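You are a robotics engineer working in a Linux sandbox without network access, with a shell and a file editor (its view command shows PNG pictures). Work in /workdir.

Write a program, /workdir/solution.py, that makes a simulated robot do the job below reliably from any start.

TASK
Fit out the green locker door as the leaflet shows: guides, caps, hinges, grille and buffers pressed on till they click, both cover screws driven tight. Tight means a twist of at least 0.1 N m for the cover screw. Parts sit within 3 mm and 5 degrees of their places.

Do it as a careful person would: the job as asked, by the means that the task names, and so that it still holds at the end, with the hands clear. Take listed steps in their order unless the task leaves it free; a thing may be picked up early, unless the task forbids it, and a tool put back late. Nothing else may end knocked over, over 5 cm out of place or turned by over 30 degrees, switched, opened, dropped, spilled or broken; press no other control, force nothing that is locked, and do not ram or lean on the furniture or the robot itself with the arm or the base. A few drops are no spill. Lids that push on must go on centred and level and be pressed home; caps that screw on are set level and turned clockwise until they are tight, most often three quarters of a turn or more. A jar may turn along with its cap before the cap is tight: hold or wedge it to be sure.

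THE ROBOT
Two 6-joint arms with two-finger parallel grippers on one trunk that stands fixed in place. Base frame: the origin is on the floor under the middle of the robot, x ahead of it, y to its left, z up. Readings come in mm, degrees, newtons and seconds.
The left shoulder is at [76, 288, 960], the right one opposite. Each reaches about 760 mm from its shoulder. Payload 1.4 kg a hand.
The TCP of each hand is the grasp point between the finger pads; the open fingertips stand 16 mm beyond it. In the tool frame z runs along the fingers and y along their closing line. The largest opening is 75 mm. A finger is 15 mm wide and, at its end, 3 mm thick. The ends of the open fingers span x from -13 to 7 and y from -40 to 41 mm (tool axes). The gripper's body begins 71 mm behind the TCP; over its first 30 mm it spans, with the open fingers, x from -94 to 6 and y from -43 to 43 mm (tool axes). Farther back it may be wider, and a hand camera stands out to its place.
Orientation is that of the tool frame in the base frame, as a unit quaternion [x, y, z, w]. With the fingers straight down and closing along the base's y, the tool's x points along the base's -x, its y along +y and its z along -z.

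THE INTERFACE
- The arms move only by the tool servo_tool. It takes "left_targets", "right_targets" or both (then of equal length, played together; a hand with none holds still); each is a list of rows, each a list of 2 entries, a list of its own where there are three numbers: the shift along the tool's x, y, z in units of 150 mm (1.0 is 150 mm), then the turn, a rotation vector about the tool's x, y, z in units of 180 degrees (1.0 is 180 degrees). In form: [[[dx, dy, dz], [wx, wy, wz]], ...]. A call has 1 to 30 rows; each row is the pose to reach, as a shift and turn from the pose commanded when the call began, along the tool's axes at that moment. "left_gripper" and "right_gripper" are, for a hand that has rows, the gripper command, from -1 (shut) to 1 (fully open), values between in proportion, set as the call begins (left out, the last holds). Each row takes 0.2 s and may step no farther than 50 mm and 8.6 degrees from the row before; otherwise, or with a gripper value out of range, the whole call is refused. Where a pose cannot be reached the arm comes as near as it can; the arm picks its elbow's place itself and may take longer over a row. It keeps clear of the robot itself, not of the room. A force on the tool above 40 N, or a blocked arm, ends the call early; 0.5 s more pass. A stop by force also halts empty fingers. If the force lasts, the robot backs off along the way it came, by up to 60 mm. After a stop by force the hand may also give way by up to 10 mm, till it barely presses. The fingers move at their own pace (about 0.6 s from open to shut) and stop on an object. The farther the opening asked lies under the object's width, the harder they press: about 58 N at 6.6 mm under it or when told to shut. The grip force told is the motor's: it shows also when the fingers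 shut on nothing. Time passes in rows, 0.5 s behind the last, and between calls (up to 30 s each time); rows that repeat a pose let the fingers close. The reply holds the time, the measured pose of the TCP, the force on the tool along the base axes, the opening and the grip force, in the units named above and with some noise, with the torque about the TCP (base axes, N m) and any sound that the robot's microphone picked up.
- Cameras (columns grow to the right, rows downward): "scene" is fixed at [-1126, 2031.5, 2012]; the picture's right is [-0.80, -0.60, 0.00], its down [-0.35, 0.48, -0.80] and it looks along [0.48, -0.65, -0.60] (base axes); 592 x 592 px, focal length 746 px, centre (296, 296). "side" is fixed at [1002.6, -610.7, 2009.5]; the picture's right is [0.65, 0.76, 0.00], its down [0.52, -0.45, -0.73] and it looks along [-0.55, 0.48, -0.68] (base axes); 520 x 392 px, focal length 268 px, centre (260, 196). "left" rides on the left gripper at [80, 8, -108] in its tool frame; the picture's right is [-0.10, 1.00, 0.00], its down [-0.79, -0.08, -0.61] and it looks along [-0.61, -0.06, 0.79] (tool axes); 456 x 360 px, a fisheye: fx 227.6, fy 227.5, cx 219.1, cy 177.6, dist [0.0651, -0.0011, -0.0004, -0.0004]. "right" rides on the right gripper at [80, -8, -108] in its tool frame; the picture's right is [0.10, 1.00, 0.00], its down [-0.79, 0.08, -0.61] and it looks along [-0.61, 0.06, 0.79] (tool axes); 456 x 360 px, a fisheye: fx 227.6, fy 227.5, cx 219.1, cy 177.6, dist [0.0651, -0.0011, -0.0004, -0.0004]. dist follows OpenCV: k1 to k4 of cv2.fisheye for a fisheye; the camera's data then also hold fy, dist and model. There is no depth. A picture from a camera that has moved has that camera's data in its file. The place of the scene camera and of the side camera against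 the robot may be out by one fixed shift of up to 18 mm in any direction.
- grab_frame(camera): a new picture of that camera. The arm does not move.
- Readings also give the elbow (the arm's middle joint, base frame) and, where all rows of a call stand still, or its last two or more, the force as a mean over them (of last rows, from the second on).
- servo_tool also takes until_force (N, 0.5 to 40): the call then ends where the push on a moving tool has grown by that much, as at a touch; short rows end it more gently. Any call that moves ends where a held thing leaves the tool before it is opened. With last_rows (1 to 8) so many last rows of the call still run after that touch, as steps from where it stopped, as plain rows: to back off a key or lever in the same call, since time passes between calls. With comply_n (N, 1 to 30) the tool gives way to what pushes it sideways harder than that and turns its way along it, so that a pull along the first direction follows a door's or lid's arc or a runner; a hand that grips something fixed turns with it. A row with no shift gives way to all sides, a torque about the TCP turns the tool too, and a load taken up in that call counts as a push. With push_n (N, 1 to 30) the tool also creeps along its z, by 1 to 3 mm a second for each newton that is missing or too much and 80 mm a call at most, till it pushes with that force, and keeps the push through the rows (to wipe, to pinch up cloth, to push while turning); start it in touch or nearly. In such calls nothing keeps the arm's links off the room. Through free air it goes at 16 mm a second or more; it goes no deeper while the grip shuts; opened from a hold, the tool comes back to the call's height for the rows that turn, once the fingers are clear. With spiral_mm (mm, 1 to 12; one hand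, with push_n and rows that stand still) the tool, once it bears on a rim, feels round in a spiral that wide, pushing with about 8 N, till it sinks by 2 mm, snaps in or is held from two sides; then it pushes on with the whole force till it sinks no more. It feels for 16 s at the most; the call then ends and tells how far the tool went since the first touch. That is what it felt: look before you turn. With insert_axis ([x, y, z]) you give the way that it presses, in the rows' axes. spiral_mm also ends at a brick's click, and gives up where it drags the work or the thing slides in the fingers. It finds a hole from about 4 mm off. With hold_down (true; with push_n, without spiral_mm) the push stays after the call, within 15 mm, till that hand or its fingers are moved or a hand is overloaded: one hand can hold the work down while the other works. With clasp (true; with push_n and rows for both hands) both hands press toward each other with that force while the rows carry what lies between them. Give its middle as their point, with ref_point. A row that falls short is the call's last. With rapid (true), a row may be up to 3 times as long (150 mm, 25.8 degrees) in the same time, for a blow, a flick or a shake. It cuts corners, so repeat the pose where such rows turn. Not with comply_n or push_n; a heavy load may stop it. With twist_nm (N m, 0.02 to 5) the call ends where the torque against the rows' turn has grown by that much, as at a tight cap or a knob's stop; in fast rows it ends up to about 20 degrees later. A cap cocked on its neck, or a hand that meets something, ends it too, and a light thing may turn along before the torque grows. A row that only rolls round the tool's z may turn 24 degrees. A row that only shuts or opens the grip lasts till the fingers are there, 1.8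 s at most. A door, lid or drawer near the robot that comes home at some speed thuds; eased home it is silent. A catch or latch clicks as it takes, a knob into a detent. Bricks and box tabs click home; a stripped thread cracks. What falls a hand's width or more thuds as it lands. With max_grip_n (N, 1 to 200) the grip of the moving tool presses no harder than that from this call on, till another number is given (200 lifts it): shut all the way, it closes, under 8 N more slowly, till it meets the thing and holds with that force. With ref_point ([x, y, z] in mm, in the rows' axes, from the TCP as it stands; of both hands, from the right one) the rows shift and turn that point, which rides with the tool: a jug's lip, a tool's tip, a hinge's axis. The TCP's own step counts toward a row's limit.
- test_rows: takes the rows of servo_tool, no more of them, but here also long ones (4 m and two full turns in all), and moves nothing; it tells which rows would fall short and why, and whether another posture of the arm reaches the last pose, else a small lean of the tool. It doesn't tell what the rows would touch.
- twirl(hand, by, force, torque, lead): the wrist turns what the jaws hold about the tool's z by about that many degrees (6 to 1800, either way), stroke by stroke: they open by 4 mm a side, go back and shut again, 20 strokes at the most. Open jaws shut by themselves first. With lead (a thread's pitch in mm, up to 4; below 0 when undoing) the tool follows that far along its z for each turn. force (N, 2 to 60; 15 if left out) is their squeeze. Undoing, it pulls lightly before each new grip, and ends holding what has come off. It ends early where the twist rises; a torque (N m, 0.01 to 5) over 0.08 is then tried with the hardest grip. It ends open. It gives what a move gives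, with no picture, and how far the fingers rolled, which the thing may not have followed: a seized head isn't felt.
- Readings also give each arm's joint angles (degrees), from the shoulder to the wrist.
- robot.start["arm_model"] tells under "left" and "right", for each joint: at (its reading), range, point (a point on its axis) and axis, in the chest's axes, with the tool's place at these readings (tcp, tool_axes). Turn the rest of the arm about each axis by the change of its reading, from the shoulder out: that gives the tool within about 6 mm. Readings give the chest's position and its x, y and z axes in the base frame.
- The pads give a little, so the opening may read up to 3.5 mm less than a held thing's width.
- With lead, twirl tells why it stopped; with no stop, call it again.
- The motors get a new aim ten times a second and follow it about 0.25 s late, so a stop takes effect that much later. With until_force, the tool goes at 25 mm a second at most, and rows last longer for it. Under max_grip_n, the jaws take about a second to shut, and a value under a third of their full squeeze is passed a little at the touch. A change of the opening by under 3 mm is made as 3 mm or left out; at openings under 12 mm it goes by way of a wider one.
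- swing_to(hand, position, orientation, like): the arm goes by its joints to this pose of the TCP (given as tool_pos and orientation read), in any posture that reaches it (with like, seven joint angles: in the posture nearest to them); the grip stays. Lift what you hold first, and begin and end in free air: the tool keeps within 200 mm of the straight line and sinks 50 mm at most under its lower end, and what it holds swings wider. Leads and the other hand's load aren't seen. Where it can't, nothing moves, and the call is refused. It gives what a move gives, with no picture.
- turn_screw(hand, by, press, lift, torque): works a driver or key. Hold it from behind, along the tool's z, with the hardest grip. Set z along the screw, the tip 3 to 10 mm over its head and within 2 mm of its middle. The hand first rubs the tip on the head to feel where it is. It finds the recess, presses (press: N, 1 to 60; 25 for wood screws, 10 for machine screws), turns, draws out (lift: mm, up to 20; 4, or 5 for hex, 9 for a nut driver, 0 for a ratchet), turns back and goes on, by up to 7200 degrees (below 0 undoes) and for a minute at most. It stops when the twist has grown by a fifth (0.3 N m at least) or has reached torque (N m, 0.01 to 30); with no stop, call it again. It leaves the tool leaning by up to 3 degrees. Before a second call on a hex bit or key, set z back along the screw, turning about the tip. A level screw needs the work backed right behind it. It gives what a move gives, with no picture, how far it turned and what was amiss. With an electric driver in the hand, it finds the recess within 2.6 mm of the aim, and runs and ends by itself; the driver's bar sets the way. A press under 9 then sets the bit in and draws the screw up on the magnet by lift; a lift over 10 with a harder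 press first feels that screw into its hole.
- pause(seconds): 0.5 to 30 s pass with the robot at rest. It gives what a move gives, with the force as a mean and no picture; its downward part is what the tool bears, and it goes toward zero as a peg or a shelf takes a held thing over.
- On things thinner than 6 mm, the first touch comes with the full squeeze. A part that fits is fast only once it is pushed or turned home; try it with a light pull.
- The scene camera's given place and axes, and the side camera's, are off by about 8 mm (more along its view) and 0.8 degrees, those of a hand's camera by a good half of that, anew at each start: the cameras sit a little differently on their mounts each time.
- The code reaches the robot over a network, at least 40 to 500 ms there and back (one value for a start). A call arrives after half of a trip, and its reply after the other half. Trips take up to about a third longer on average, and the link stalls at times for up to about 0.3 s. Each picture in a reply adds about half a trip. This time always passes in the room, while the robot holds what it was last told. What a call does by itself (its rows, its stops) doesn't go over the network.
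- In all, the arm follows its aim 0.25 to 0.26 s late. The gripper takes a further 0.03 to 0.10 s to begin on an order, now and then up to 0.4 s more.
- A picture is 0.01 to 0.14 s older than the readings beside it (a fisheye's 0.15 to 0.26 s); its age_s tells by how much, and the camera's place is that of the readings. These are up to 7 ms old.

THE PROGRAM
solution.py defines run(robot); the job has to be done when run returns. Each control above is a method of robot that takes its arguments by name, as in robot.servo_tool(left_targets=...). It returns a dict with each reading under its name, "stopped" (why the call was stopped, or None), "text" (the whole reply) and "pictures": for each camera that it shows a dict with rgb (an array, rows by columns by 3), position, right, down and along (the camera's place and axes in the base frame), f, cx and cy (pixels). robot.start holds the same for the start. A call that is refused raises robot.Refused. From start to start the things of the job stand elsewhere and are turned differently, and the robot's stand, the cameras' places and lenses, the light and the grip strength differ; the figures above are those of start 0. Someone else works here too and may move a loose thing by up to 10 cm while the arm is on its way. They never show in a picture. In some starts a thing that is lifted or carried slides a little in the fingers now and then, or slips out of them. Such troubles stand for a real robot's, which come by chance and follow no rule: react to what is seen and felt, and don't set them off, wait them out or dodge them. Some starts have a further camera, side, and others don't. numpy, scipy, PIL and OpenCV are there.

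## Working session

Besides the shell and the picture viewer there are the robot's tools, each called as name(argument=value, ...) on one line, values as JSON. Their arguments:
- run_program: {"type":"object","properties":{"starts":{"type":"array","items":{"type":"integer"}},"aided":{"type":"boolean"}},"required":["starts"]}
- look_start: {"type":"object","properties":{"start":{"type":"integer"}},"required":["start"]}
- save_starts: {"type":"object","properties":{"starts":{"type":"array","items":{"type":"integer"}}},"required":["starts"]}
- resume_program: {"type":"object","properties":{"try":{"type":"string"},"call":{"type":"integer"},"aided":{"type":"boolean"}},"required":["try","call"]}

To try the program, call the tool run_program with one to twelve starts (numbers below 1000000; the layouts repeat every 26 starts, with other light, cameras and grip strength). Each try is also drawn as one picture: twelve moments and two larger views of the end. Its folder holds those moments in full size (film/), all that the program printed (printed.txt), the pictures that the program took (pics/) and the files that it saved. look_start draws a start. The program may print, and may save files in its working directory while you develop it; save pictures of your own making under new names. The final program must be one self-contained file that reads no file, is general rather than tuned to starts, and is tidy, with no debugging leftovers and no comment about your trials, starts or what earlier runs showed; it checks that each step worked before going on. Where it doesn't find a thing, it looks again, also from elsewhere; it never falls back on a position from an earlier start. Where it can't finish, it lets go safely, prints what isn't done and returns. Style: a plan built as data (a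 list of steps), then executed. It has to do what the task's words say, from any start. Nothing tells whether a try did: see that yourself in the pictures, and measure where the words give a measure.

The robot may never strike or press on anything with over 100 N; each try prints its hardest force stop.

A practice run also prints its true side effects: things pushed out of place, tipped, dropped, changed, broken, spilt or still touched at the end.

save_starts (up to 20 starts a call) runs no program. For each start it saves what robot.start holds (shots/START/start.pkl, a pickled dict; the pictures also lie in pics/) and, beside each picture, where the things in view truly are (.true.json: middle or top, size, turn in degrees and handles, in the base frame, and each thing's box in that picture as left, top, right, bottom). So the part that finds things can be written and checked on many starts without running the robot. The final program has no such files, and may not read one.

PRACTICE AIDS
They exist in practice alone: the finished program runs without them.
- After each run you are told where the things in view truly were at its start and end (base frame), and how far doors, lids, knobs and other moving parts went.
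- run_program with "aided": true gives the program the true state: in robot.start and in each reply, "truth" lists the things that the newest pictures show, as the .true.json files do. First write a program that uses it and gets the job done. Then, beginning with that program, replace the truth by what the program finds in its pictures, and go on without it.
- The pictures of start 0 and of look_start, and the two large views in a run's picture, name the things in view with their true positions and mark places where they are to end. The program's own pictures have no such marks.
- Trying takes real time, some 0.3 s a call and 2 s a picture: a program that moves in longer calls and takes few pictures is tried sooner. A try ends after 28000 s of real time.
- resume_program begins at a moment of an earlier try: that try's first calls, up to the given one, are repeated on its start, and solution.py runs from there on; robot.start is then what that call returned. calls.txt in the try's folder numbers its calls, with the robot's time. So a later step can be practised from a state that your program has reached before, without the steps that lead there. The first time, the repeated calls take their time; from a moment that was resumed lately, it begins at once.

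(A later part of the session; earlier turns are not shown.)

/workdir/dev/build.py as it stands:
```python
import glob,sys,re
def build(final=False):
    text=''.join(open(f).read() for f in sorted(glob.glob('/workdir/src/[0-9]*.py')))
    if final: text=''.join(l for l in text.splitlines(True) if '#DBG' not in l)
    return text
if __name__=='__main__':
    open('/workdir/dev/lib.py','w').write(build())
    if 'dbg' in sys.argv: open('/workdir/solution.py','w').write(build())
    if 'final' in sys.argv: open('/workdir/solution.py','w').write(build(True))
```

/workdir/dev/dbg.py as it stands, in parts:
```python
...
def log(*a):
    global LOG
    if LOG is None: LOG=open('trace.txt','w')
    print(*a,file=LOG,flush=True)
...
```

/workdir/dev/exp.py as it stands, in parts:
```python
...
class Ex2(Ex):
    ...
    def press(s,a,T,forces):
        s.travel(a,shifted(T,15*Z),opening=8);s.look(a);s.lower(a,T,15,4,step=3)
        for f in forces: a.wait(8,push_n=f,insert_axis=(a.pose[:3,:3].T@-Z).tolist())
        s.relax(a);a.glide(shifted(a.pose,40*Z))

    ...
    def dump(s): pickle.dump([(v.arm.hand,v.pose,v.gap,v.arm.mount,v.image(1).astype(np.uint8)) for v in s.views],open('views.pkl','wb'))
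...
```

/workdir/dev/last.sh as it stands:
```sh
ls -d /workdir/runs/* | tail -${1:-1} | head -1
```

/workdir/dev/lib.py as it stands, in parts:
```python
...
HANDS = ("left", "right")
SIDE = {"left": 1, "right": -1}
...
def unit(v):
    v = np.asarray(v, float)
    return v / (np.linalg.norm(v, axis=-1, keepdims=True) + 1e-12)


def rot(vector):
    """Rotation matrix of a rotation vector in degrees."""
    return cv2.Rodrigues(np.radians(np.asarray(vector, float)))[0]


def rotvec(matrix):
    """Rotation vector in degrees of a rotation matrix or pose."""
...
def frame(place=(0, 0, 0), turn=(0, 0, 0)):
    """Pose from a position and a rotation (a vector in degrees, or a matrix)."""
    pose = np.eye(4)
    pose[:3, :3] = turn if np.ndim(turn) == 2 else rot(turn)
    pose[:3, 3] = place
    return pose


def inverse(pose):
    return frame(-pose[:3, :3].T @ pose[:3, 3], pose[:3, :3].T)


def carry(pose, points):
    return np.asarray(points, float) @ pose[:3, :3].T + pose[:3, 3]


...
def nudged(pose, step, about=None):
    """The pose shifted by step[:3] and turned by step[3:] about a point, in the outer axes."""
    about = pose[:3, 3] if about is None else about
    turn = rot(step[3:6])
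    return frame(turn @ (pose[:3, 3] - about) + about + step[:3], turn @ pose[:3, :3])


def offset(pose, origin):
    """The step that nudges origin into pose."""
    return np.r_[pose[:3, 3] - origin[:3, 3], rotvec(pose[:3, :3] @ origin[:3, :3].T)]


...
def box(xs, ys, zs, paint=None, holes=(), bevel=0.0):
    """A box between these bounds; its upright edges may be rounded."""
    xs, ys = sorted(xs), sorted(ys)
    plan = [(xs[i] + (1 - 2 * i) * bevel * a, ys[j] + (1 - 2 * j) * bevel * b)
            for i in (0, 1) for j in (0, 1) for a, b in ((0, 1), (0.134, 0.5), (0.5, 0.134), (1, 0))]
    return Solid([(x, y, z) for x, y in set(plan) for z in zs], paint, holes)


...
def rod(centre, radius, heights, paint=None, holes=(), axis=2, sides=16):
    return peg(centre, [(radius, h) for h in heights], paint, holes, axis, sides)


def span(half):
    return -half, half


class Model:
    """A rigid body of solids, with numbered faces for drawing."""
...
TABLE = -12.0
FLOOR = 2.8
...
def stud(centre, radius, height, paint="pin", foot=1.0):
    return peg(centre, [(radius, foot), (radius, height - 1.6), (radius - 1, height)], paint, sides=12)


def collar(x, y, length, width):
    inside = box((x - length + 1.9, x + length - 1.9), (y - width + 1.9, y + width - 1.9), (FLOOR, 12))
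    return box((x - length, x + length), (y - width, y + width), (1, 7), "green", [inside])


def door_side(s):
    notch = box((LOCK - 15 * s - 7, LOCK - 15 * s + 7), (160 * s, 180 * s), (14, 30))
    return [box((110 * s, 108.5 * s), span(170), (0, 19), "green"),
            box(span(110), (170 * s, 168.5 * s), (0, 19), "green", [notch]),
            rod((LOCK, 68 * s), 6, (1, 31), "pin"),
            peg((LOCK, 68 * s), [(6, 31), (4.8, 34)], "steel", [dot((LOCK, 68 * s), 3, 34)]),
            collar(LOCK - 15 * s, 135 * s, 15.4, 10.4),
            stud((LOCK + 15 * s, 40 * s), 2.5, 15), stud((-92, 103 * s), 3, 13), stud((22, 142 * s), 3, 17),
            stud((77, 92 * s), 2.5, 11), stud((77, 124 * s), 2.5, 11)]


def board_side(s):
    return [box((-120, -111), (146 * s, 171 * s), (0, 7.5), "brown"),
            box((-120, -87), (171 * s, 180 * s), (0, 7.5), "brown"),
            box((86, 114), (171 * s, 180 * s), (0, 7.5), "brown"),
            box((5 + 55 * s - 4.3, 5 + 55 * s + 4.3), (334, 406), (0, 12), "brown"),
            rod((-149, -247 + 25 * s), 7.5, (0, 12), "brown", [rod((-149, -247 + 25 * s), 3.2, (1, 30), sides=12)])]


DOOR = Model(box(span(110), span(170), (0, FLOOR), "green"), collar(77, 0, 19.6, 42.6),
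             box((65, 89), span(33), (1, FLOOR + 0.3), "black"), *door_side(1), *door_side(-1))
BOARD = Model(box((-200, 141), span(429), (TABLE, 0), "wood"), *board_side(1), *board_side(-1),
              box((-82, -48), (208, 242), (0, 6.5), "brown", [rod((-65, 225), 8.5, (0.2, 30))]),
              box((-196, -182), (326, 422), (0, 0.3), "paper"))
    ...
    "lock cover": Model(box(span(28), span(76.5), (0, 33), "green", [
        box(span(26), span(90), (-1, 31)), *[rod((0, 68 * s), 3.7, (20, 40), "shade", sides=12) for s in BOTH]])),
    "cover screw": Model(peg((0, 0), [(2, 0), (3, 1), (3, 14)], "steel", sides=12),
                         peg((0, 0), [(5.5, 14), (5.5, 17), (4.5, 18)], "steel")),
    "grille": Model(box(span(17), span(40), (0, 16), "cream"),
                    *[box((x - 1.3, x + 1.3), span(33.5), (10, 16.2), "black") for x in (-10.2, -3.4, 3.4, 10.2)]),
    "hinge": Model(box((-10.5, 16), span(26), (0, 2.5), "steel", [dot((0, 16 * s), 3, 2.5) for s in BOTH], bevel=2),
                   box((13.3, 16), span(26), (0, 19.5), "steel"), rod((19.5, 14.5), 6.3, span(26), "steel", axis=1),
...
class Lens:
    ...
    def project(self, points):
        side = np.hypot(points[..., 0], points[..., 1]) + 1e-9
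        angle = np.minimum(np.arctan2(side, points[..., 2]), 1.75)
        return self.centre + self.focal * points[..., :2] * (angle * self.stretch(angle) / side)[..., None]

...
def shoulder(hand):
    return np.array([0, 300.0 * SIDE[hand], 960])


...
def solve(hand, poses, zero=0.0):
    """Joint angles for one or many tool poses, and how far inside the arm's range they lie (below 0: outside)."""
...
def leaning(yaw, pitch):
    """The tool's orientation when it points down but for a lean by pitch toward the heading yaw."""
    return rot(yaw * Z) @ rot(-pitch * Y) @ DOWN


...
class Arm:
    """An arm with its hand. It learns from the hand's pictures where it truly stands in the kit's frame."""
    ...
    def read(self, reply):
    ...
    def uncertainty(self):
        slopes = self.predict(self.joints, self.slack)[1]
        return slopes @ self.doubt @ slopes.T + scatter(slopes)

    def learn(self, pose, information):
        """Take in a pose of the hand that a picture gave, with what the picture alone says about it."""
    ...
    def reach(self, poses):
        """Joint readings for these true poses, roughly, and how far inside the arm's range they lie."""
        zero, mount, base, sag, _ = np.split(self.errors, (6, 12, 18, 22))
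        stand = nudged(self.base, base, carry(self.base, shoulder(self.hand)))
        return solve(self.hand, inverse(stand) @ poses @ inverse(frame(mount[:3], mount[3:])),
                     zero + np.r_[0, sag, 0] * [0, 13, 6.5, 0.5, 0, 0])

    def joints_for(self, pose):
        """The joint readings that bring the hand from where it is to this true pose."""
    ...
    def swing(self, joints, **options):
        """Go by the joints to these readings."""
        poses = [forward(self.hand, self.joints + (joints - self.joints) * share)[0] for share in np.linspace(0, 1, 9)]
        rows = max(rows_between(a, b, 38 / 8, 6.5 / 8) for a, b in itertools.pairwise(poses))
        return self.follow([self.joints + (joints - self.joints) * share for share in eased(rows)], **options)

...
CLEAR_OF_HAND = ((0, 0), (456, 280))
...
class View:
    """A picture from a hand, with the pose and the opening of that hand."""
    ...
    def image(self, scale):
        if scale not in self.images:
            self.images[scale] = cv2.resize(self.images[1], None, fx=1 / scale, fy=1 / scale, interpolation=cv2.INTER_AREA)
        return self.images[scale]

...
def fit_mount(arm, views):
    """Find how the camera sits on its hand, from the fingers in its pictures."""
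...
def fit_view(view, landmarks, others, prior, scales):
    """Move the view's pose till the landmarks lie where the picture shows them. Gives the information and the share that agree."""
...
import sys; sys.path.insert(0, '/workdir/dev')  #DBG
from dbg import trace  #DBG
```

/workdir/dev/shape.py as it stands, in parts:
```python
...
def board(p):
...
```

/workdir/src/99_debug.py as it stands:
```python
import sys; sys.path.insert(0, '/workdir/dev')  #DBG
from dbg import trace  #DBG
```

```bash
cd /workdir
python - <<'E'
p='src/20_models.py';s=open(p).read()
s=s.replace('(y - width, y + width), (1, 7), "green", [inside])','(y - width, y + width), (1, 7.6), "green", [inside])')
s=s.replace('[box((110 * s, 108.5 * s), span(170), (0, 19), "green"),\n            box(span(110), (170 * s, 168.5 * s), (0, 19), "green", [notch]),','[box((109.8 * s, 108.3 * s), span(169.6), (0, 19.5), "green"),\n            box(span(109.8), (169.6 * s, 168.1 * s), (0, 19.5), "green", [notch]),')
s=s.replace('(1, 31), "pin"','(1, 31.6), "pin"').replace('[(6, 31), (4.8, 34)]','[(6, 31.6), (4.8, 34)]').replace("(180 * s), (14, 30))","(180 * s), (14.5, 30))")
s=s.replace('stud((22, 142 * s), 3, 17)','stud((22, 141.8 * s), 3.1, 17.4)').replace('stud((77, 92 * s), 2.5, 11), stud((77, 124 * s), 2.5, 11)','stud((75.7, 92 * s), 2.8, 11.4), stud((75.7, 124 * s), 2.8, 11.4)')
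s=s.replace('box(span(110), span(170), (0, FLOOR), "green"), collar(77, 0, 19.6, 42.6)','box(span(109.8), span(169.6), (0, FLOOR), "green"), collar(76, 0, 20.4, 42.4)').replace('box((65, 89), span(33)','box((63.6, 88.4), span(33.8)')
s=s.replace('BOARD = Model(box((-200, 141), span(429), (TABLE, 0), "wood")','BOARD = Model(box((-199.7, 140), span(428.5), (TABLE, 0), "wood")').replace("rod((-149, -247 + 25 * s), 7.5, (0, 12), \"brown\", [rod((-149, -247 + 25 * s)","rod((-148.3, -246.5 + 25 * s), 7.7, (0, 11), \"brown\", [rod((-148.3, -246.5 + 25 * s)")
a=s.index('    "grille": Model(');b=s.index('    "hinge": Model(')
s=s[:a]+'''    "grille": Model(box(span(17.8), span(39.8), (0, 16.2), "cream", bevel=1.5, holes=[
        box((x - 1.35, x + 1.35), span(33.3), (1, 30), "black") for x in (-10.2, -3.4, 3.4, 10.2)])),
'''+s[b:]
s=s.replace('''box(span(26), span(90), (-1, 31)), *[rod''','''box(span(26), span(90), (-1, 27)), *[rod''')
open(p,'w').write(s)
p='src/60_bench.py';s=open(p).read()
s+='''

def find_kit(picture, lens, camera):
    """The pose of the kit in the base frame at which the door best covers the green in a hand's picture."""
    red, green, blue = np.moveaxis(cv2.blur(picture.astype(np.float32), (3, 3)) + 8, -1, 0)
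    mask = np.clip((green / np.maximum(red, blue) - 1.06) * 20, -1, 1)
    mask[picture.max(2) < 45] = 0
    mask[CLEAR_OF_HAND[1][1]:] = 0
    cell, best = 6, (0, None)
    grid = np.moveaxis(np.mgrid[150:950:cell, -600:600:cell], 0, -1)
    around = np.moveaxis(np.mgrid[-40:41, -40:41], 0, -1) * cell
    for height in range(660, 860, 12):
        pixels = lens.project(carry(inverse(camera), np.dstack([grid, np.full(grid.shape[:2], height + 10)])))
        plan = cv2.remap(mask, pixels.astype(np.float32), None, cv2.INTER_LINEAR)
        for yaw in range(-32, 33, 4):
            outside = (np.abs(around @ rot(yaw * Z)[:2, :2]) - DOOR.high[:2]).max(-1)
            scores = cv2.filter2D(plan, -1, np.where(outside < 0, np.where(outside > -30, 1, 0.3), -1.0 * (outside < 24)))
            spot = np.unravel_index(scores.argmax(), scores.shape)
            if scores[spot] > best[0]:
                best = scores[spot], frame((*grid[spot], height), yaw * Z)
    return best[1] if best[0] > 500 else None
'''
open(p,'w').write(s)
E
cat > src/70_survey.py <<'E'


# ---------------------------------------------------------------- the bench

LANDMARKS = [(DOOR, np.eye(4)), (BOARD, np.eye(4))]
# Poses of the left hand, mirrored for the right: place in the kit's frame, heading, lean, opening.
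DOOR_VIEWS = [((-110, 60, 140), -30, 5, 75), ((-130, 0, 110), -85, 15, 30), ((-70, 120, 100), 25, 20, 50),
              ((-120, 130, 90), -40, -10, 10), ((-10, 90, 80), -80, 35, 75), ((60, 70, 90), -15, 35, 75)]
BOARD_VIEWS = [((60, 250, 110), 0, 30, 75), ((50, 420, 110), 5, 30, 75), ((-30, 400, 130), 0, 8, 75),
               ((-30, 250, 130), -5, 8, 75), ((-140, 240, 130), -10, 0, 75), ((-140, 400, 130), 0, 0, 75)]


class Trouble(Exception):
    """Something did not go as it should."""


class Bench:
    """Both arms, and what they have seen of the kit."""

    def __init__(self, robot):
        self.robot = robot
        self.arms = [Arm(robot, hand) for hand in HANDS]
        self.parts = []

    def bodies(self, *without):
        return [(part.model, part.pose) for part in self.parts if part not in without]

    def snap(self, arm):
        reply = self.robot.grab_frame(camera=arm.hand)
        self.truth = getattr(self, "truth", []) + reply.get("truth", [])  #DBG
        return View(arm, reply["pictures"][arm.hand])

    def locate(self, view, scales=(8, 4, 4, 2, 1, 1)):
        """Find where the hand truly is from its newest view, and let the arm learn from it."""
        guess = view.pose  #DBG
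        information, agreement = fit_view(view, LANDMARKS, self.bodies(), view.arm.uncertainty() * 1.5, scales)
        view.arm.learn(view.pose, information)
        log("   look", offset(view.pose, guess), "ok %.2f" % agreement)  #DBG
        return view

    def park(self, arm):
        arm.swing(solve(arm.hand, frame((200, SIDE[arm.hand] * 450, 980), leaning(0, -5)))[0])

    def viewpoint(self, arm, place, heading, lean):
        """The nearest pose to this one that the arm reaches with ease."""
        pose = frame(place, leaning(heading, lean))
        outward = unit((pose[:3, 3] - carry(arm.base, shoulder(arm.hand) + 60 * X)) * (1, 1, 0))
        poses = [nudged(pose, np.r_[-outward * 3 * k, np.cross(outward, Z) * k]) for k in range(-6, 50)]
        margins = arm.reach(np.array(poses))[1]
        return poses[np.argmin(np.abs(np.arange(-6, 50)) + 100 * np.maximum(5 - margins, 0))]

    def survey(self, arm):
        """Find the kit, learn the arm's errors over the door, and look over the arm's side of the board."""
        side = SIDE[arm.hand]
        for ahead, aside, heading in ((330, 170, -35), (350, 100, -60), (380, 260, -10)):
            arm.swing(solve(arm.hand, frame((ahead, side * aside, 970), leaning(side * heading, 10)))[0], opening=75, still=3)
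            first = self.snap(arm)
            fit_mount(arm, [first])
            kit = find_kit(first.image(1), arm.lens, first.camera)
            if kit is not None:
                break
        else:
            raise Trouble("the door is not in sight")
        arm.base = inverse(kit)
        log("kit", kit[:3, 3], rotvec(kit))  #DBG
        first.pose = arm.pose
        views = [self.locate(first, (8, 8, 8, 8, 4, 4, 4, 2, 2, 1, 1))]
        for place, heading, lean, opening in DOOR_VIEWS + BOARD_VIEWS:
            pose = self.viewpoint(arm, np.multiply(place, (1, side, 1)), side * heading, lean)
            arm.swing(arm.joints_for(pose), opening=opening, still=3)
            views.append(self.snap(arm))
            if len(views) in (3, 5):
                fit_mount(arm, views)
            self.locate(views[-1], (8, 8, 4, 4, 4, 2, 2, 1, 1))
        return views
E
sed -i 's/^from dbg import trace  #DBG/from dbg import trace, log  #DBG/' src/99_debug.py; (cd dev; python build.py)
cat > solution.py <<'E'
import sys,pickle; sys.path.insert(0,'/workdir/dev')
from lib import *
def run(robot):
    b=Bench(robot);V=[];b.park(b.arms[1])
    for a in b.arms:
        V+=b.survey(a);b.park(a)
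    for a in b.arms: a.robot=None;a.lens.tables={}
    for v in V: v.images={1:v.images[1].astype(np.uint8)}
    pickle.dump((b.arms,V,b.truth+robot.start['truth']),open('survey.pkl','wb'))
E
```

```text
(no output)
```

run_program(starts=[26,49,47,37], aided=true)

```text
start 26: the program ran to its end; ended at 106 s after 55 calls; force stops 3, the hardest at 46 N; side effects: none; picture: runs/020_start26/film.png
truly, at the start (base frame, mm): lock case middle [354.0, 146.0, 757.0], turned -13.0 degrees; latch follower middle [545.0, 84.0, 766.0], turned -88.0 degrees; profile barrel middle [482.0, 75.0, 765.0], turned -8.0 degrees; dead bolt middle [560.0, 127.0, 764.0], turned -110.0 degrees; flat latch rod middle [540.0, 225.0, 766.0], turned 0.0 degrees; flat latch rod middle [540.0, 275.0, 766.0], turned 0.0 degrees; green lock cover middle [349.0, -482.0, 762.0], turned -90.0 degrees; door stiffener middle [373.0, -120.0, 760.0], turned -90.0 degrees; rod guide middle [493.0, 329.0, 748.0], turned 72.0 degrees; push cap middle [730.0, -86.0, 748.0], turned 99.0 degrees; door buffer middle [691.0, -327.0, 751.0], turned -7.0 degrees; clip-on hinge middle [334.0, -360.0, 765.0], turned -80.0 degrees; cover screw middle [390.0, -314.0, 756.0], turned -70.0 degrees; rod guide middle [435.0, 121.0, 760.0], turned 31.0 degrees; push cap middle [694.0, -366.0, 748.0], turned 84.0 degrees; clip-on hinge middle [487.0, -459.0, 765.0], turned 134.0 degrees
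truly, at the end (base frame, mm): lock case middle [369.0, 190.0, 757.0], turned -11.0 degrees; latch follower middle [561.0, 132.0, 766.0], turned -87.0 degrees; profile barrel middle [488.0, 125.0, 765.0], turned -2.0 degrees; dead bolt middle [448.0, 229.0, 764.0], turned -86.0 degrees; flat latch rod middle [553.0, 273.0, 766.0], turned 1.0 degrees; flat latch rod middle [552.0, 323.0, 766.0], turned 1.0 degrees; green lock cover middle [359.0, -468.0, 762.0], turned -84.0 degrees; door stiffener middle [393.0, -76.0, 760.0], turned -89.0 degrees; rod guide middle [496.0, 371.0, 748.0], turned 91.0 degrees; push cap middle [730.0, -86.0, 748.0], turned 99.0 degrees; door buffer middle [708.0, -309.0, 751.0], turned -59.0 degrees; clip-on hinge middle [360.0, -316.0, 765.0], turned -78.0 degrees; cover screw middle [426.0, -257.0, 756.0], turned -172.0 degrees; rod guide middle [450.0, 167.0, 760.0], turned 33.0 degrees; push cap middle [711.0, -359.0, 748.0], turned 91.0 degrees; clip-on hinge middle [515.0, -411.0, 765.0], turned 136.0 degrees

start 49: the program ran to its end; ended at 106 s after 55 calls; force stops 0; side effects: none; picture: runs/020_start49/film.png
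truly, at the start (base frame, mm): lock case middle [410.0, 195.0, 757.0], turned -40.0 degrees; latch follower middle [525.0, 208.0, 766.0], turned -10.0 degrees; profile barrel middle [568.0, 202.0, 765.0], turned -22.0 degrees; dead bolt middle [606.0, 143.0, 764.0], turned 51.0 degrees; flat latch rod middle [590.0, 275.0, 766.0], turned 0.0 degrees; flat latch rod middle [590.0, 325.0, 766.0], turned 0.0 degrees; green lock cover middle [490.0, -405.0, 768.0], turned 0.0 degrees; door stiffener middle [423.0, -70.0, 760.0], turned -90.0 degrees; rod guide middle [462.0, 292.0, 760.0], turned -54.0 degrees; push cap middle [720.0, -110.0, 761.0], turned 50.0 degrees; door buffer middle [751.0, -377.0, 747.0], turned 49.0 degrees; clip-on hinge middle [503.0, -315.0, 765.0], turned -90.0 degrees; cover screw middle [449.0, -356.0, 756.0], turned -129.0 degrees; rod guide middle [547.0, 128.0, 760.0], turned -156.0 degrees; door buffer middle [621.0, -313.0, 759.0], turned 99.0 degrees; clip-on hinge middle [567.0, -346.0, 765.0], turned 0.0 degrees
truly, at the end (base frame, mm): lock case middle [410.0, 195.0, 757.0], turned -40.0 degrees; latch follower middle [525.0, 208.0, 766.0], turned -10.0 degrees; profile barrel middle [568.0, 202.0, 765.0], turned -22.0 degrees; dead bolt middle [606.0, 143.0, 764.0], turned 51.0 degrees; flat latch rod middle [590.0, 275.0, 766.0], turned 0.0 degrees; flat latch rod middle [590.0, 325.0, 766.0], turned 0.0 degrees; green lock cover middle [490.0, -405.0, 768.0], turned 0.0 degrees; door stiffener middle [423.0, -70.0, 760.0], turned -90.0 degrees; rod guide middle [462.0, 292.0, 760.0], turned -54.0 degrees; push cap middle [720.0, -110.0, 761.0], turned 50.0 degrees; door buffer middle [751.0, -377.0, 747.0], turned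 49.0 degrees; clip-on hinge middle [503.0, -315.0, 765.0], turned -90.0 degrees; rod guide middle [547.0, 128.0, 760.0], turned -156.0 degrees; push cap middle [743.0, -245.0, 748.0], turned -110.0 degrees; door buffer middle [621.0, -313.0, 759.0], turned 99.0 degrees; clip-on hinge middle [567.0, -346.0, 765.0], turned 0.0 degrees

start 47: the program ran to its end; ended at 98 s after 55 calls; force stops 5, the hardest at 51 N; side effects: none; picture: runs/020_start47/film.png
truly, at the start (base frame, mm): lock case middle [375.0, 41.0, 757.0], turned -91.0 degrees; latch follower middle [534.0, 120.0, 766.0], turned -76.0 degrees; profile barrel middle [533.0, 276.0, 753.0], turned -125.0 degrees; dead bolt middle [683.0, 77.0, 761.0], turned 111.0 degrees; flat latch rod middle [540.0, 175.0, 766.0], turned 0.0 degrees; flat latch rod middle [540.0, 225.0, 766.0], turned 0.0 degrees; green lock cover middle [440.0, -505.0, 768.0], turned 0.0 degrees; door stiffener middle [384.0, -198.0, 760.0], turned -92.0 degrees; rod guide middle [437.0, 53.0, 760.0], turned -89.0 degrees; push cap middle [580.0, -392.0, 761.0], turned -90.0 degrees; door buffer middle [598.0, -486.0, 759.0], turned 57.0 degrees; clip-on hinge middle [461.0, -420.0, 765.0], turned 73.0 degrees; cover screw middle [323.0, -371.0, 749.0], turned -55.0 degrees; rod guide middle [406.0, 153.0, 760.0], turned 69.0 degrees; push cap middle [635.0, -474.0, 761.0], turned 3.0 degrees; door buffer middle [668.0, -369.0, 759.0], turned -26.0 degrees
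truly, at the end (base frame, mm): lock case middle [375.0, 41.0, 757.0], turned -91.0 degrees; latch follower middle [535.0, 174.0, 763.0], turned -91.0 degrees; profile barrel middle [533.0, 276.0, 753.0], turned -125.0 degrees; dead bolt middle [683.0, 77.0, 761.0], turned 112.0 degrees; flat latch rod middle [536.0, 195.0, 766.0], turned 0.0 degrees; flat latch rod middle [540.0, 225.0, 766.0], turned 0.0 degrees; green lock cover middle [440.0, -505.0, 768.0], turned 0.0 degrees; door stiffener middle [384.0, -198.0, 760.0], turned -92.0 degrees; rod guide middle [437.0, 53.0, 760.0], turned -89.0 degrees; push cap middle [580.0, -392.0, 761.0], turned -90.0 degrees; door buffer middle [598.0, -484.0, 759.0], turned 89.0 degrees; clip-on hinge middle [461.0, -420.0, 765.0], turned 73.0 degrees; rod guide middle [406.0, 153.0, 760.0], turned 70.0 degrees; push cap middle [635.0, -474.0, 761.0], turned 3.0 degrees; door buffer middle [670.0, -367.0, 759.0], turned 29.0 degrees; clip-on hinge middle [516.0, -415.0, 765.0], turned -90.0 degrees

start 37: the program ran to its end; ended at 98 s after 55 calls; force stops 0; side effects: none; picture: runs/020_start37/film.png
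truly, at the start (base frame, mm): lock case middle [395.0, 175.0, 757.0], turned -90.0 degrees; latch follower middle [394.0, 297.0, 766.0], turned -44.0 degrees; profile barrel middle [322.0, 122.0, 753.0], turned -20.0 degrees; dead bolt middle [667.0, 206.0, 764.0], turned -91.0 degrees; flat latch rod middle [540.0, 275.0, 766.0], turned 0.0 degrees; flat latch rod middle [540.0, 325.0, 766.0], turned 0.0 degrees; green lock cover middle [471.0, -367.0, 768.0], turned -89.0 degrees; door stiffener middle [373.0, -70.0, 760.0], turned -90.0 degrees; rod guide middle [338.0, 181.0, 760.0], turned -150.0 degrees; push cap middle [674.0, -371.0, 761.0], turned -71.0 degrees; clip-on hinge middle [317.0, -369.0, 753.0], turned -93.0 degrees; cover screw middle [412.0, -486.0, 756.0], turned 76.0 degrees; rod guide middle [506.0, 164.0, 760.0], turned 104.0 degrees; push cap middle [624.0, -347.0, 761.0], turned -167.0 degrees; clip-on hinge middle [398.0, -324.0, 765.0], turned 169.0 degrees; vent grille middle [569.0, -403.0, 760.0], turned -94.0 degrees
truly, at the end (base frame, mm): lock case middle [395.0, 175.0, 757.0], turned -90.0 degrees; latch follower middle [394.0, 297.0, 766.0], turned -44.0 degrees; profile barrel middle [322.0, 122.0, 753.0], turned -20.0 degrees; dead bolt middle [667.0, 206.0, 764.0], turned -91.0 degrees; flat latch rod middle [540.0, 275.0, 766.0], turned 0.0 degrees; flat latch rod middle [540.0, 325.0, 766.0], turned 0.0 degrees; green lock cover middle [471.0, -367.0, 768.0], turned -89.0 degrees; door stiffener middle [373.0, -70.0, 760.0], turned -90.0 degrees; rod guide middle [338.0, 181.0, 760.0], turned -150.0 degrees; push cap middle [674.0, -371.0, 761.0], turned -71.0 degrees; door buffer middle [667.0, -287.0, 759.0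], turned 16.0 degrees; clip-on hinge middle [317.0, -369.0, 753.0], turned -93.0 degrees; rod guide middle [506.0, 164.0, 760.0], turned 104.0 degrees; push cap middle [624.0, -347.0, 761.0], turned -167.0 degrees; door buffer middle [671.0, -339.0, 759.0], turned 41.0 degrees; clip-on hinge middle [398.0, -324.0, 765.0], turned 169.0 degrees
```

```bash
cd /workdir; for k in 1 2 3 4; do R=$(sh dev/last.sh $k); echo $R; grep -e kit $R/trace.txt; grep look $R/trace.txt | python -c "
import sys,re,numpy as np
o=[]
for l in sys.stdin:
    x=[float(a) for a in re.findall(r'-?\d+\.\d*',l)];o.append('%.0f/%.0f'%(np.linalg.norm(x[:3]),x[6]*100))
print(' '.join(o))"; done
```

```text
/workdir/runs/020_start49
kit [576. -66. 744.] [0. 0. 0.]
kit [576. -54. 780.] [0. 0. 0.]
13/79 3/79 2/79 2/57 1/83 1/67 1/75 1/61 1/61 1/74 1/73 1/68 0/62 30/76 1/80 2/78 3/72 2/80 1/64 1/72 1/77 1/74 3/75 3/76 1/76 1/77
/workdir/runs/020_start47
kit [ 714. -264.  660.] [0. 0. 0.]
kit [ 534. -156.  780.] [0. 0. 0.]
14/66 11/82 1/77 2/74 1/74 1/76 1/74 1/72 2/71 5/71 2/70 1/70 1/73 29/83 1/73 2/71 2/68 2/76 1/66 1/79 1/72 2/69 2/74 1/78 1/72 1/77
/workdir/runs/020_start37
kit [522. -54. 744.] [0. 0. 0.]
kit [528. -72. 756.] [0. 0. 0.]
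20/78 6/83 1/80 3/71 2/77 2/71 1/82 1/62 2/62 1/69 1/73 1/75 1/74 11/79 1/78 3/73 3/74 3/84 0/59 2/78 2/73 1/72 2/74 1/74 1/73 2/76
/workdir/runs/020_start26
kit [ 696. -156.  660.] [0. 0. 4.]
kit [540. -72. 756.] [0. 0. 4.]
7/70 4/75 7/62 1/65 1/66 1/69 1/67 0/63 0/66 1/71 1/60 1/67 2/67 17/82 5/76 2/74 2/68 3/72 1/63 1/77 1/77 1/69 1/75 1/77 1/67 2/67
```

```bash
cd /workdir; ls; ls src dev; wc -l src/*.py dev/*.py
```

```text
dev
pics
runs
shots
solution.py
src
start0
v
dev:
__pycache__
ba0.pkl
ba0.py
base0.py
build.py
cam.py
d1.py
dbg.py
exp.py
f1.py
f2.py
f3.py
fit_hand.py
fit_hand2.py
g1.py
hand0.pkl
j1.py
j2.py
kin.py
l1.pkl
l1.py
l2.py
l3.py
l4.py
l5.py
last.sh
lib.py
mont.py
plot.py
q1.py
q2.py
r6.py
refine.py
s1.py
s2.py
s3.py
s4.py
s5.py
s6.py
s7.py
scene6.pkl
shape.json
shape.py
t.sh

src:
10_geometry.py
20_models.py
30_vision.py
40_kinematics.py
50_arm.py
60_bench.py
70_survey.py
99_debug.py
   196 src/10_geometry.py
   113 src/20_models.py
   214 src/30_vision.py
    68 src/40_kinematics.py
   170 src/50_arm.py
   113 src/60_bench.py
    75 src/70_survey.py
     2 src/99_debug.py
    53 dev/ba0.py
    25 dev/base0.py
     9 dev/build.py
    35 dev/cam.py
    34 dev/d1.py
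    12 dev/dbg.py
    95 dev/exp.py
    14 dev/f1.py
    12 dev/f2.py
     7 dev/f3.py
    33 dev/fit_hand.py
    45 dev/fit_hand2.py
    26 dev/g1.py
    16 dev/j1.py
    27 dev/j2.py
    30 dev/kin.py
    41 dev/l1.py
    30 dev/l2.py
    19 dev/l3.py
    20 dev/l4.py
    17 dev/l5.py
   951 dev/lib.py
    12 dev/mont.py
    14 dev/plot.py
    26 dev/q1.py
    12 dev/q2.py
    94 dev/r6.py
    43 dev/refine.py
    21 dev/s1.py
     9 dev/s2.py
    16 dev/s3.py
     8 dev/s4.py
    41 dev/s5.py
    18 dev/s6.py
    21 dev/s7.py
   122 dev/shape.py
  2959 total
```

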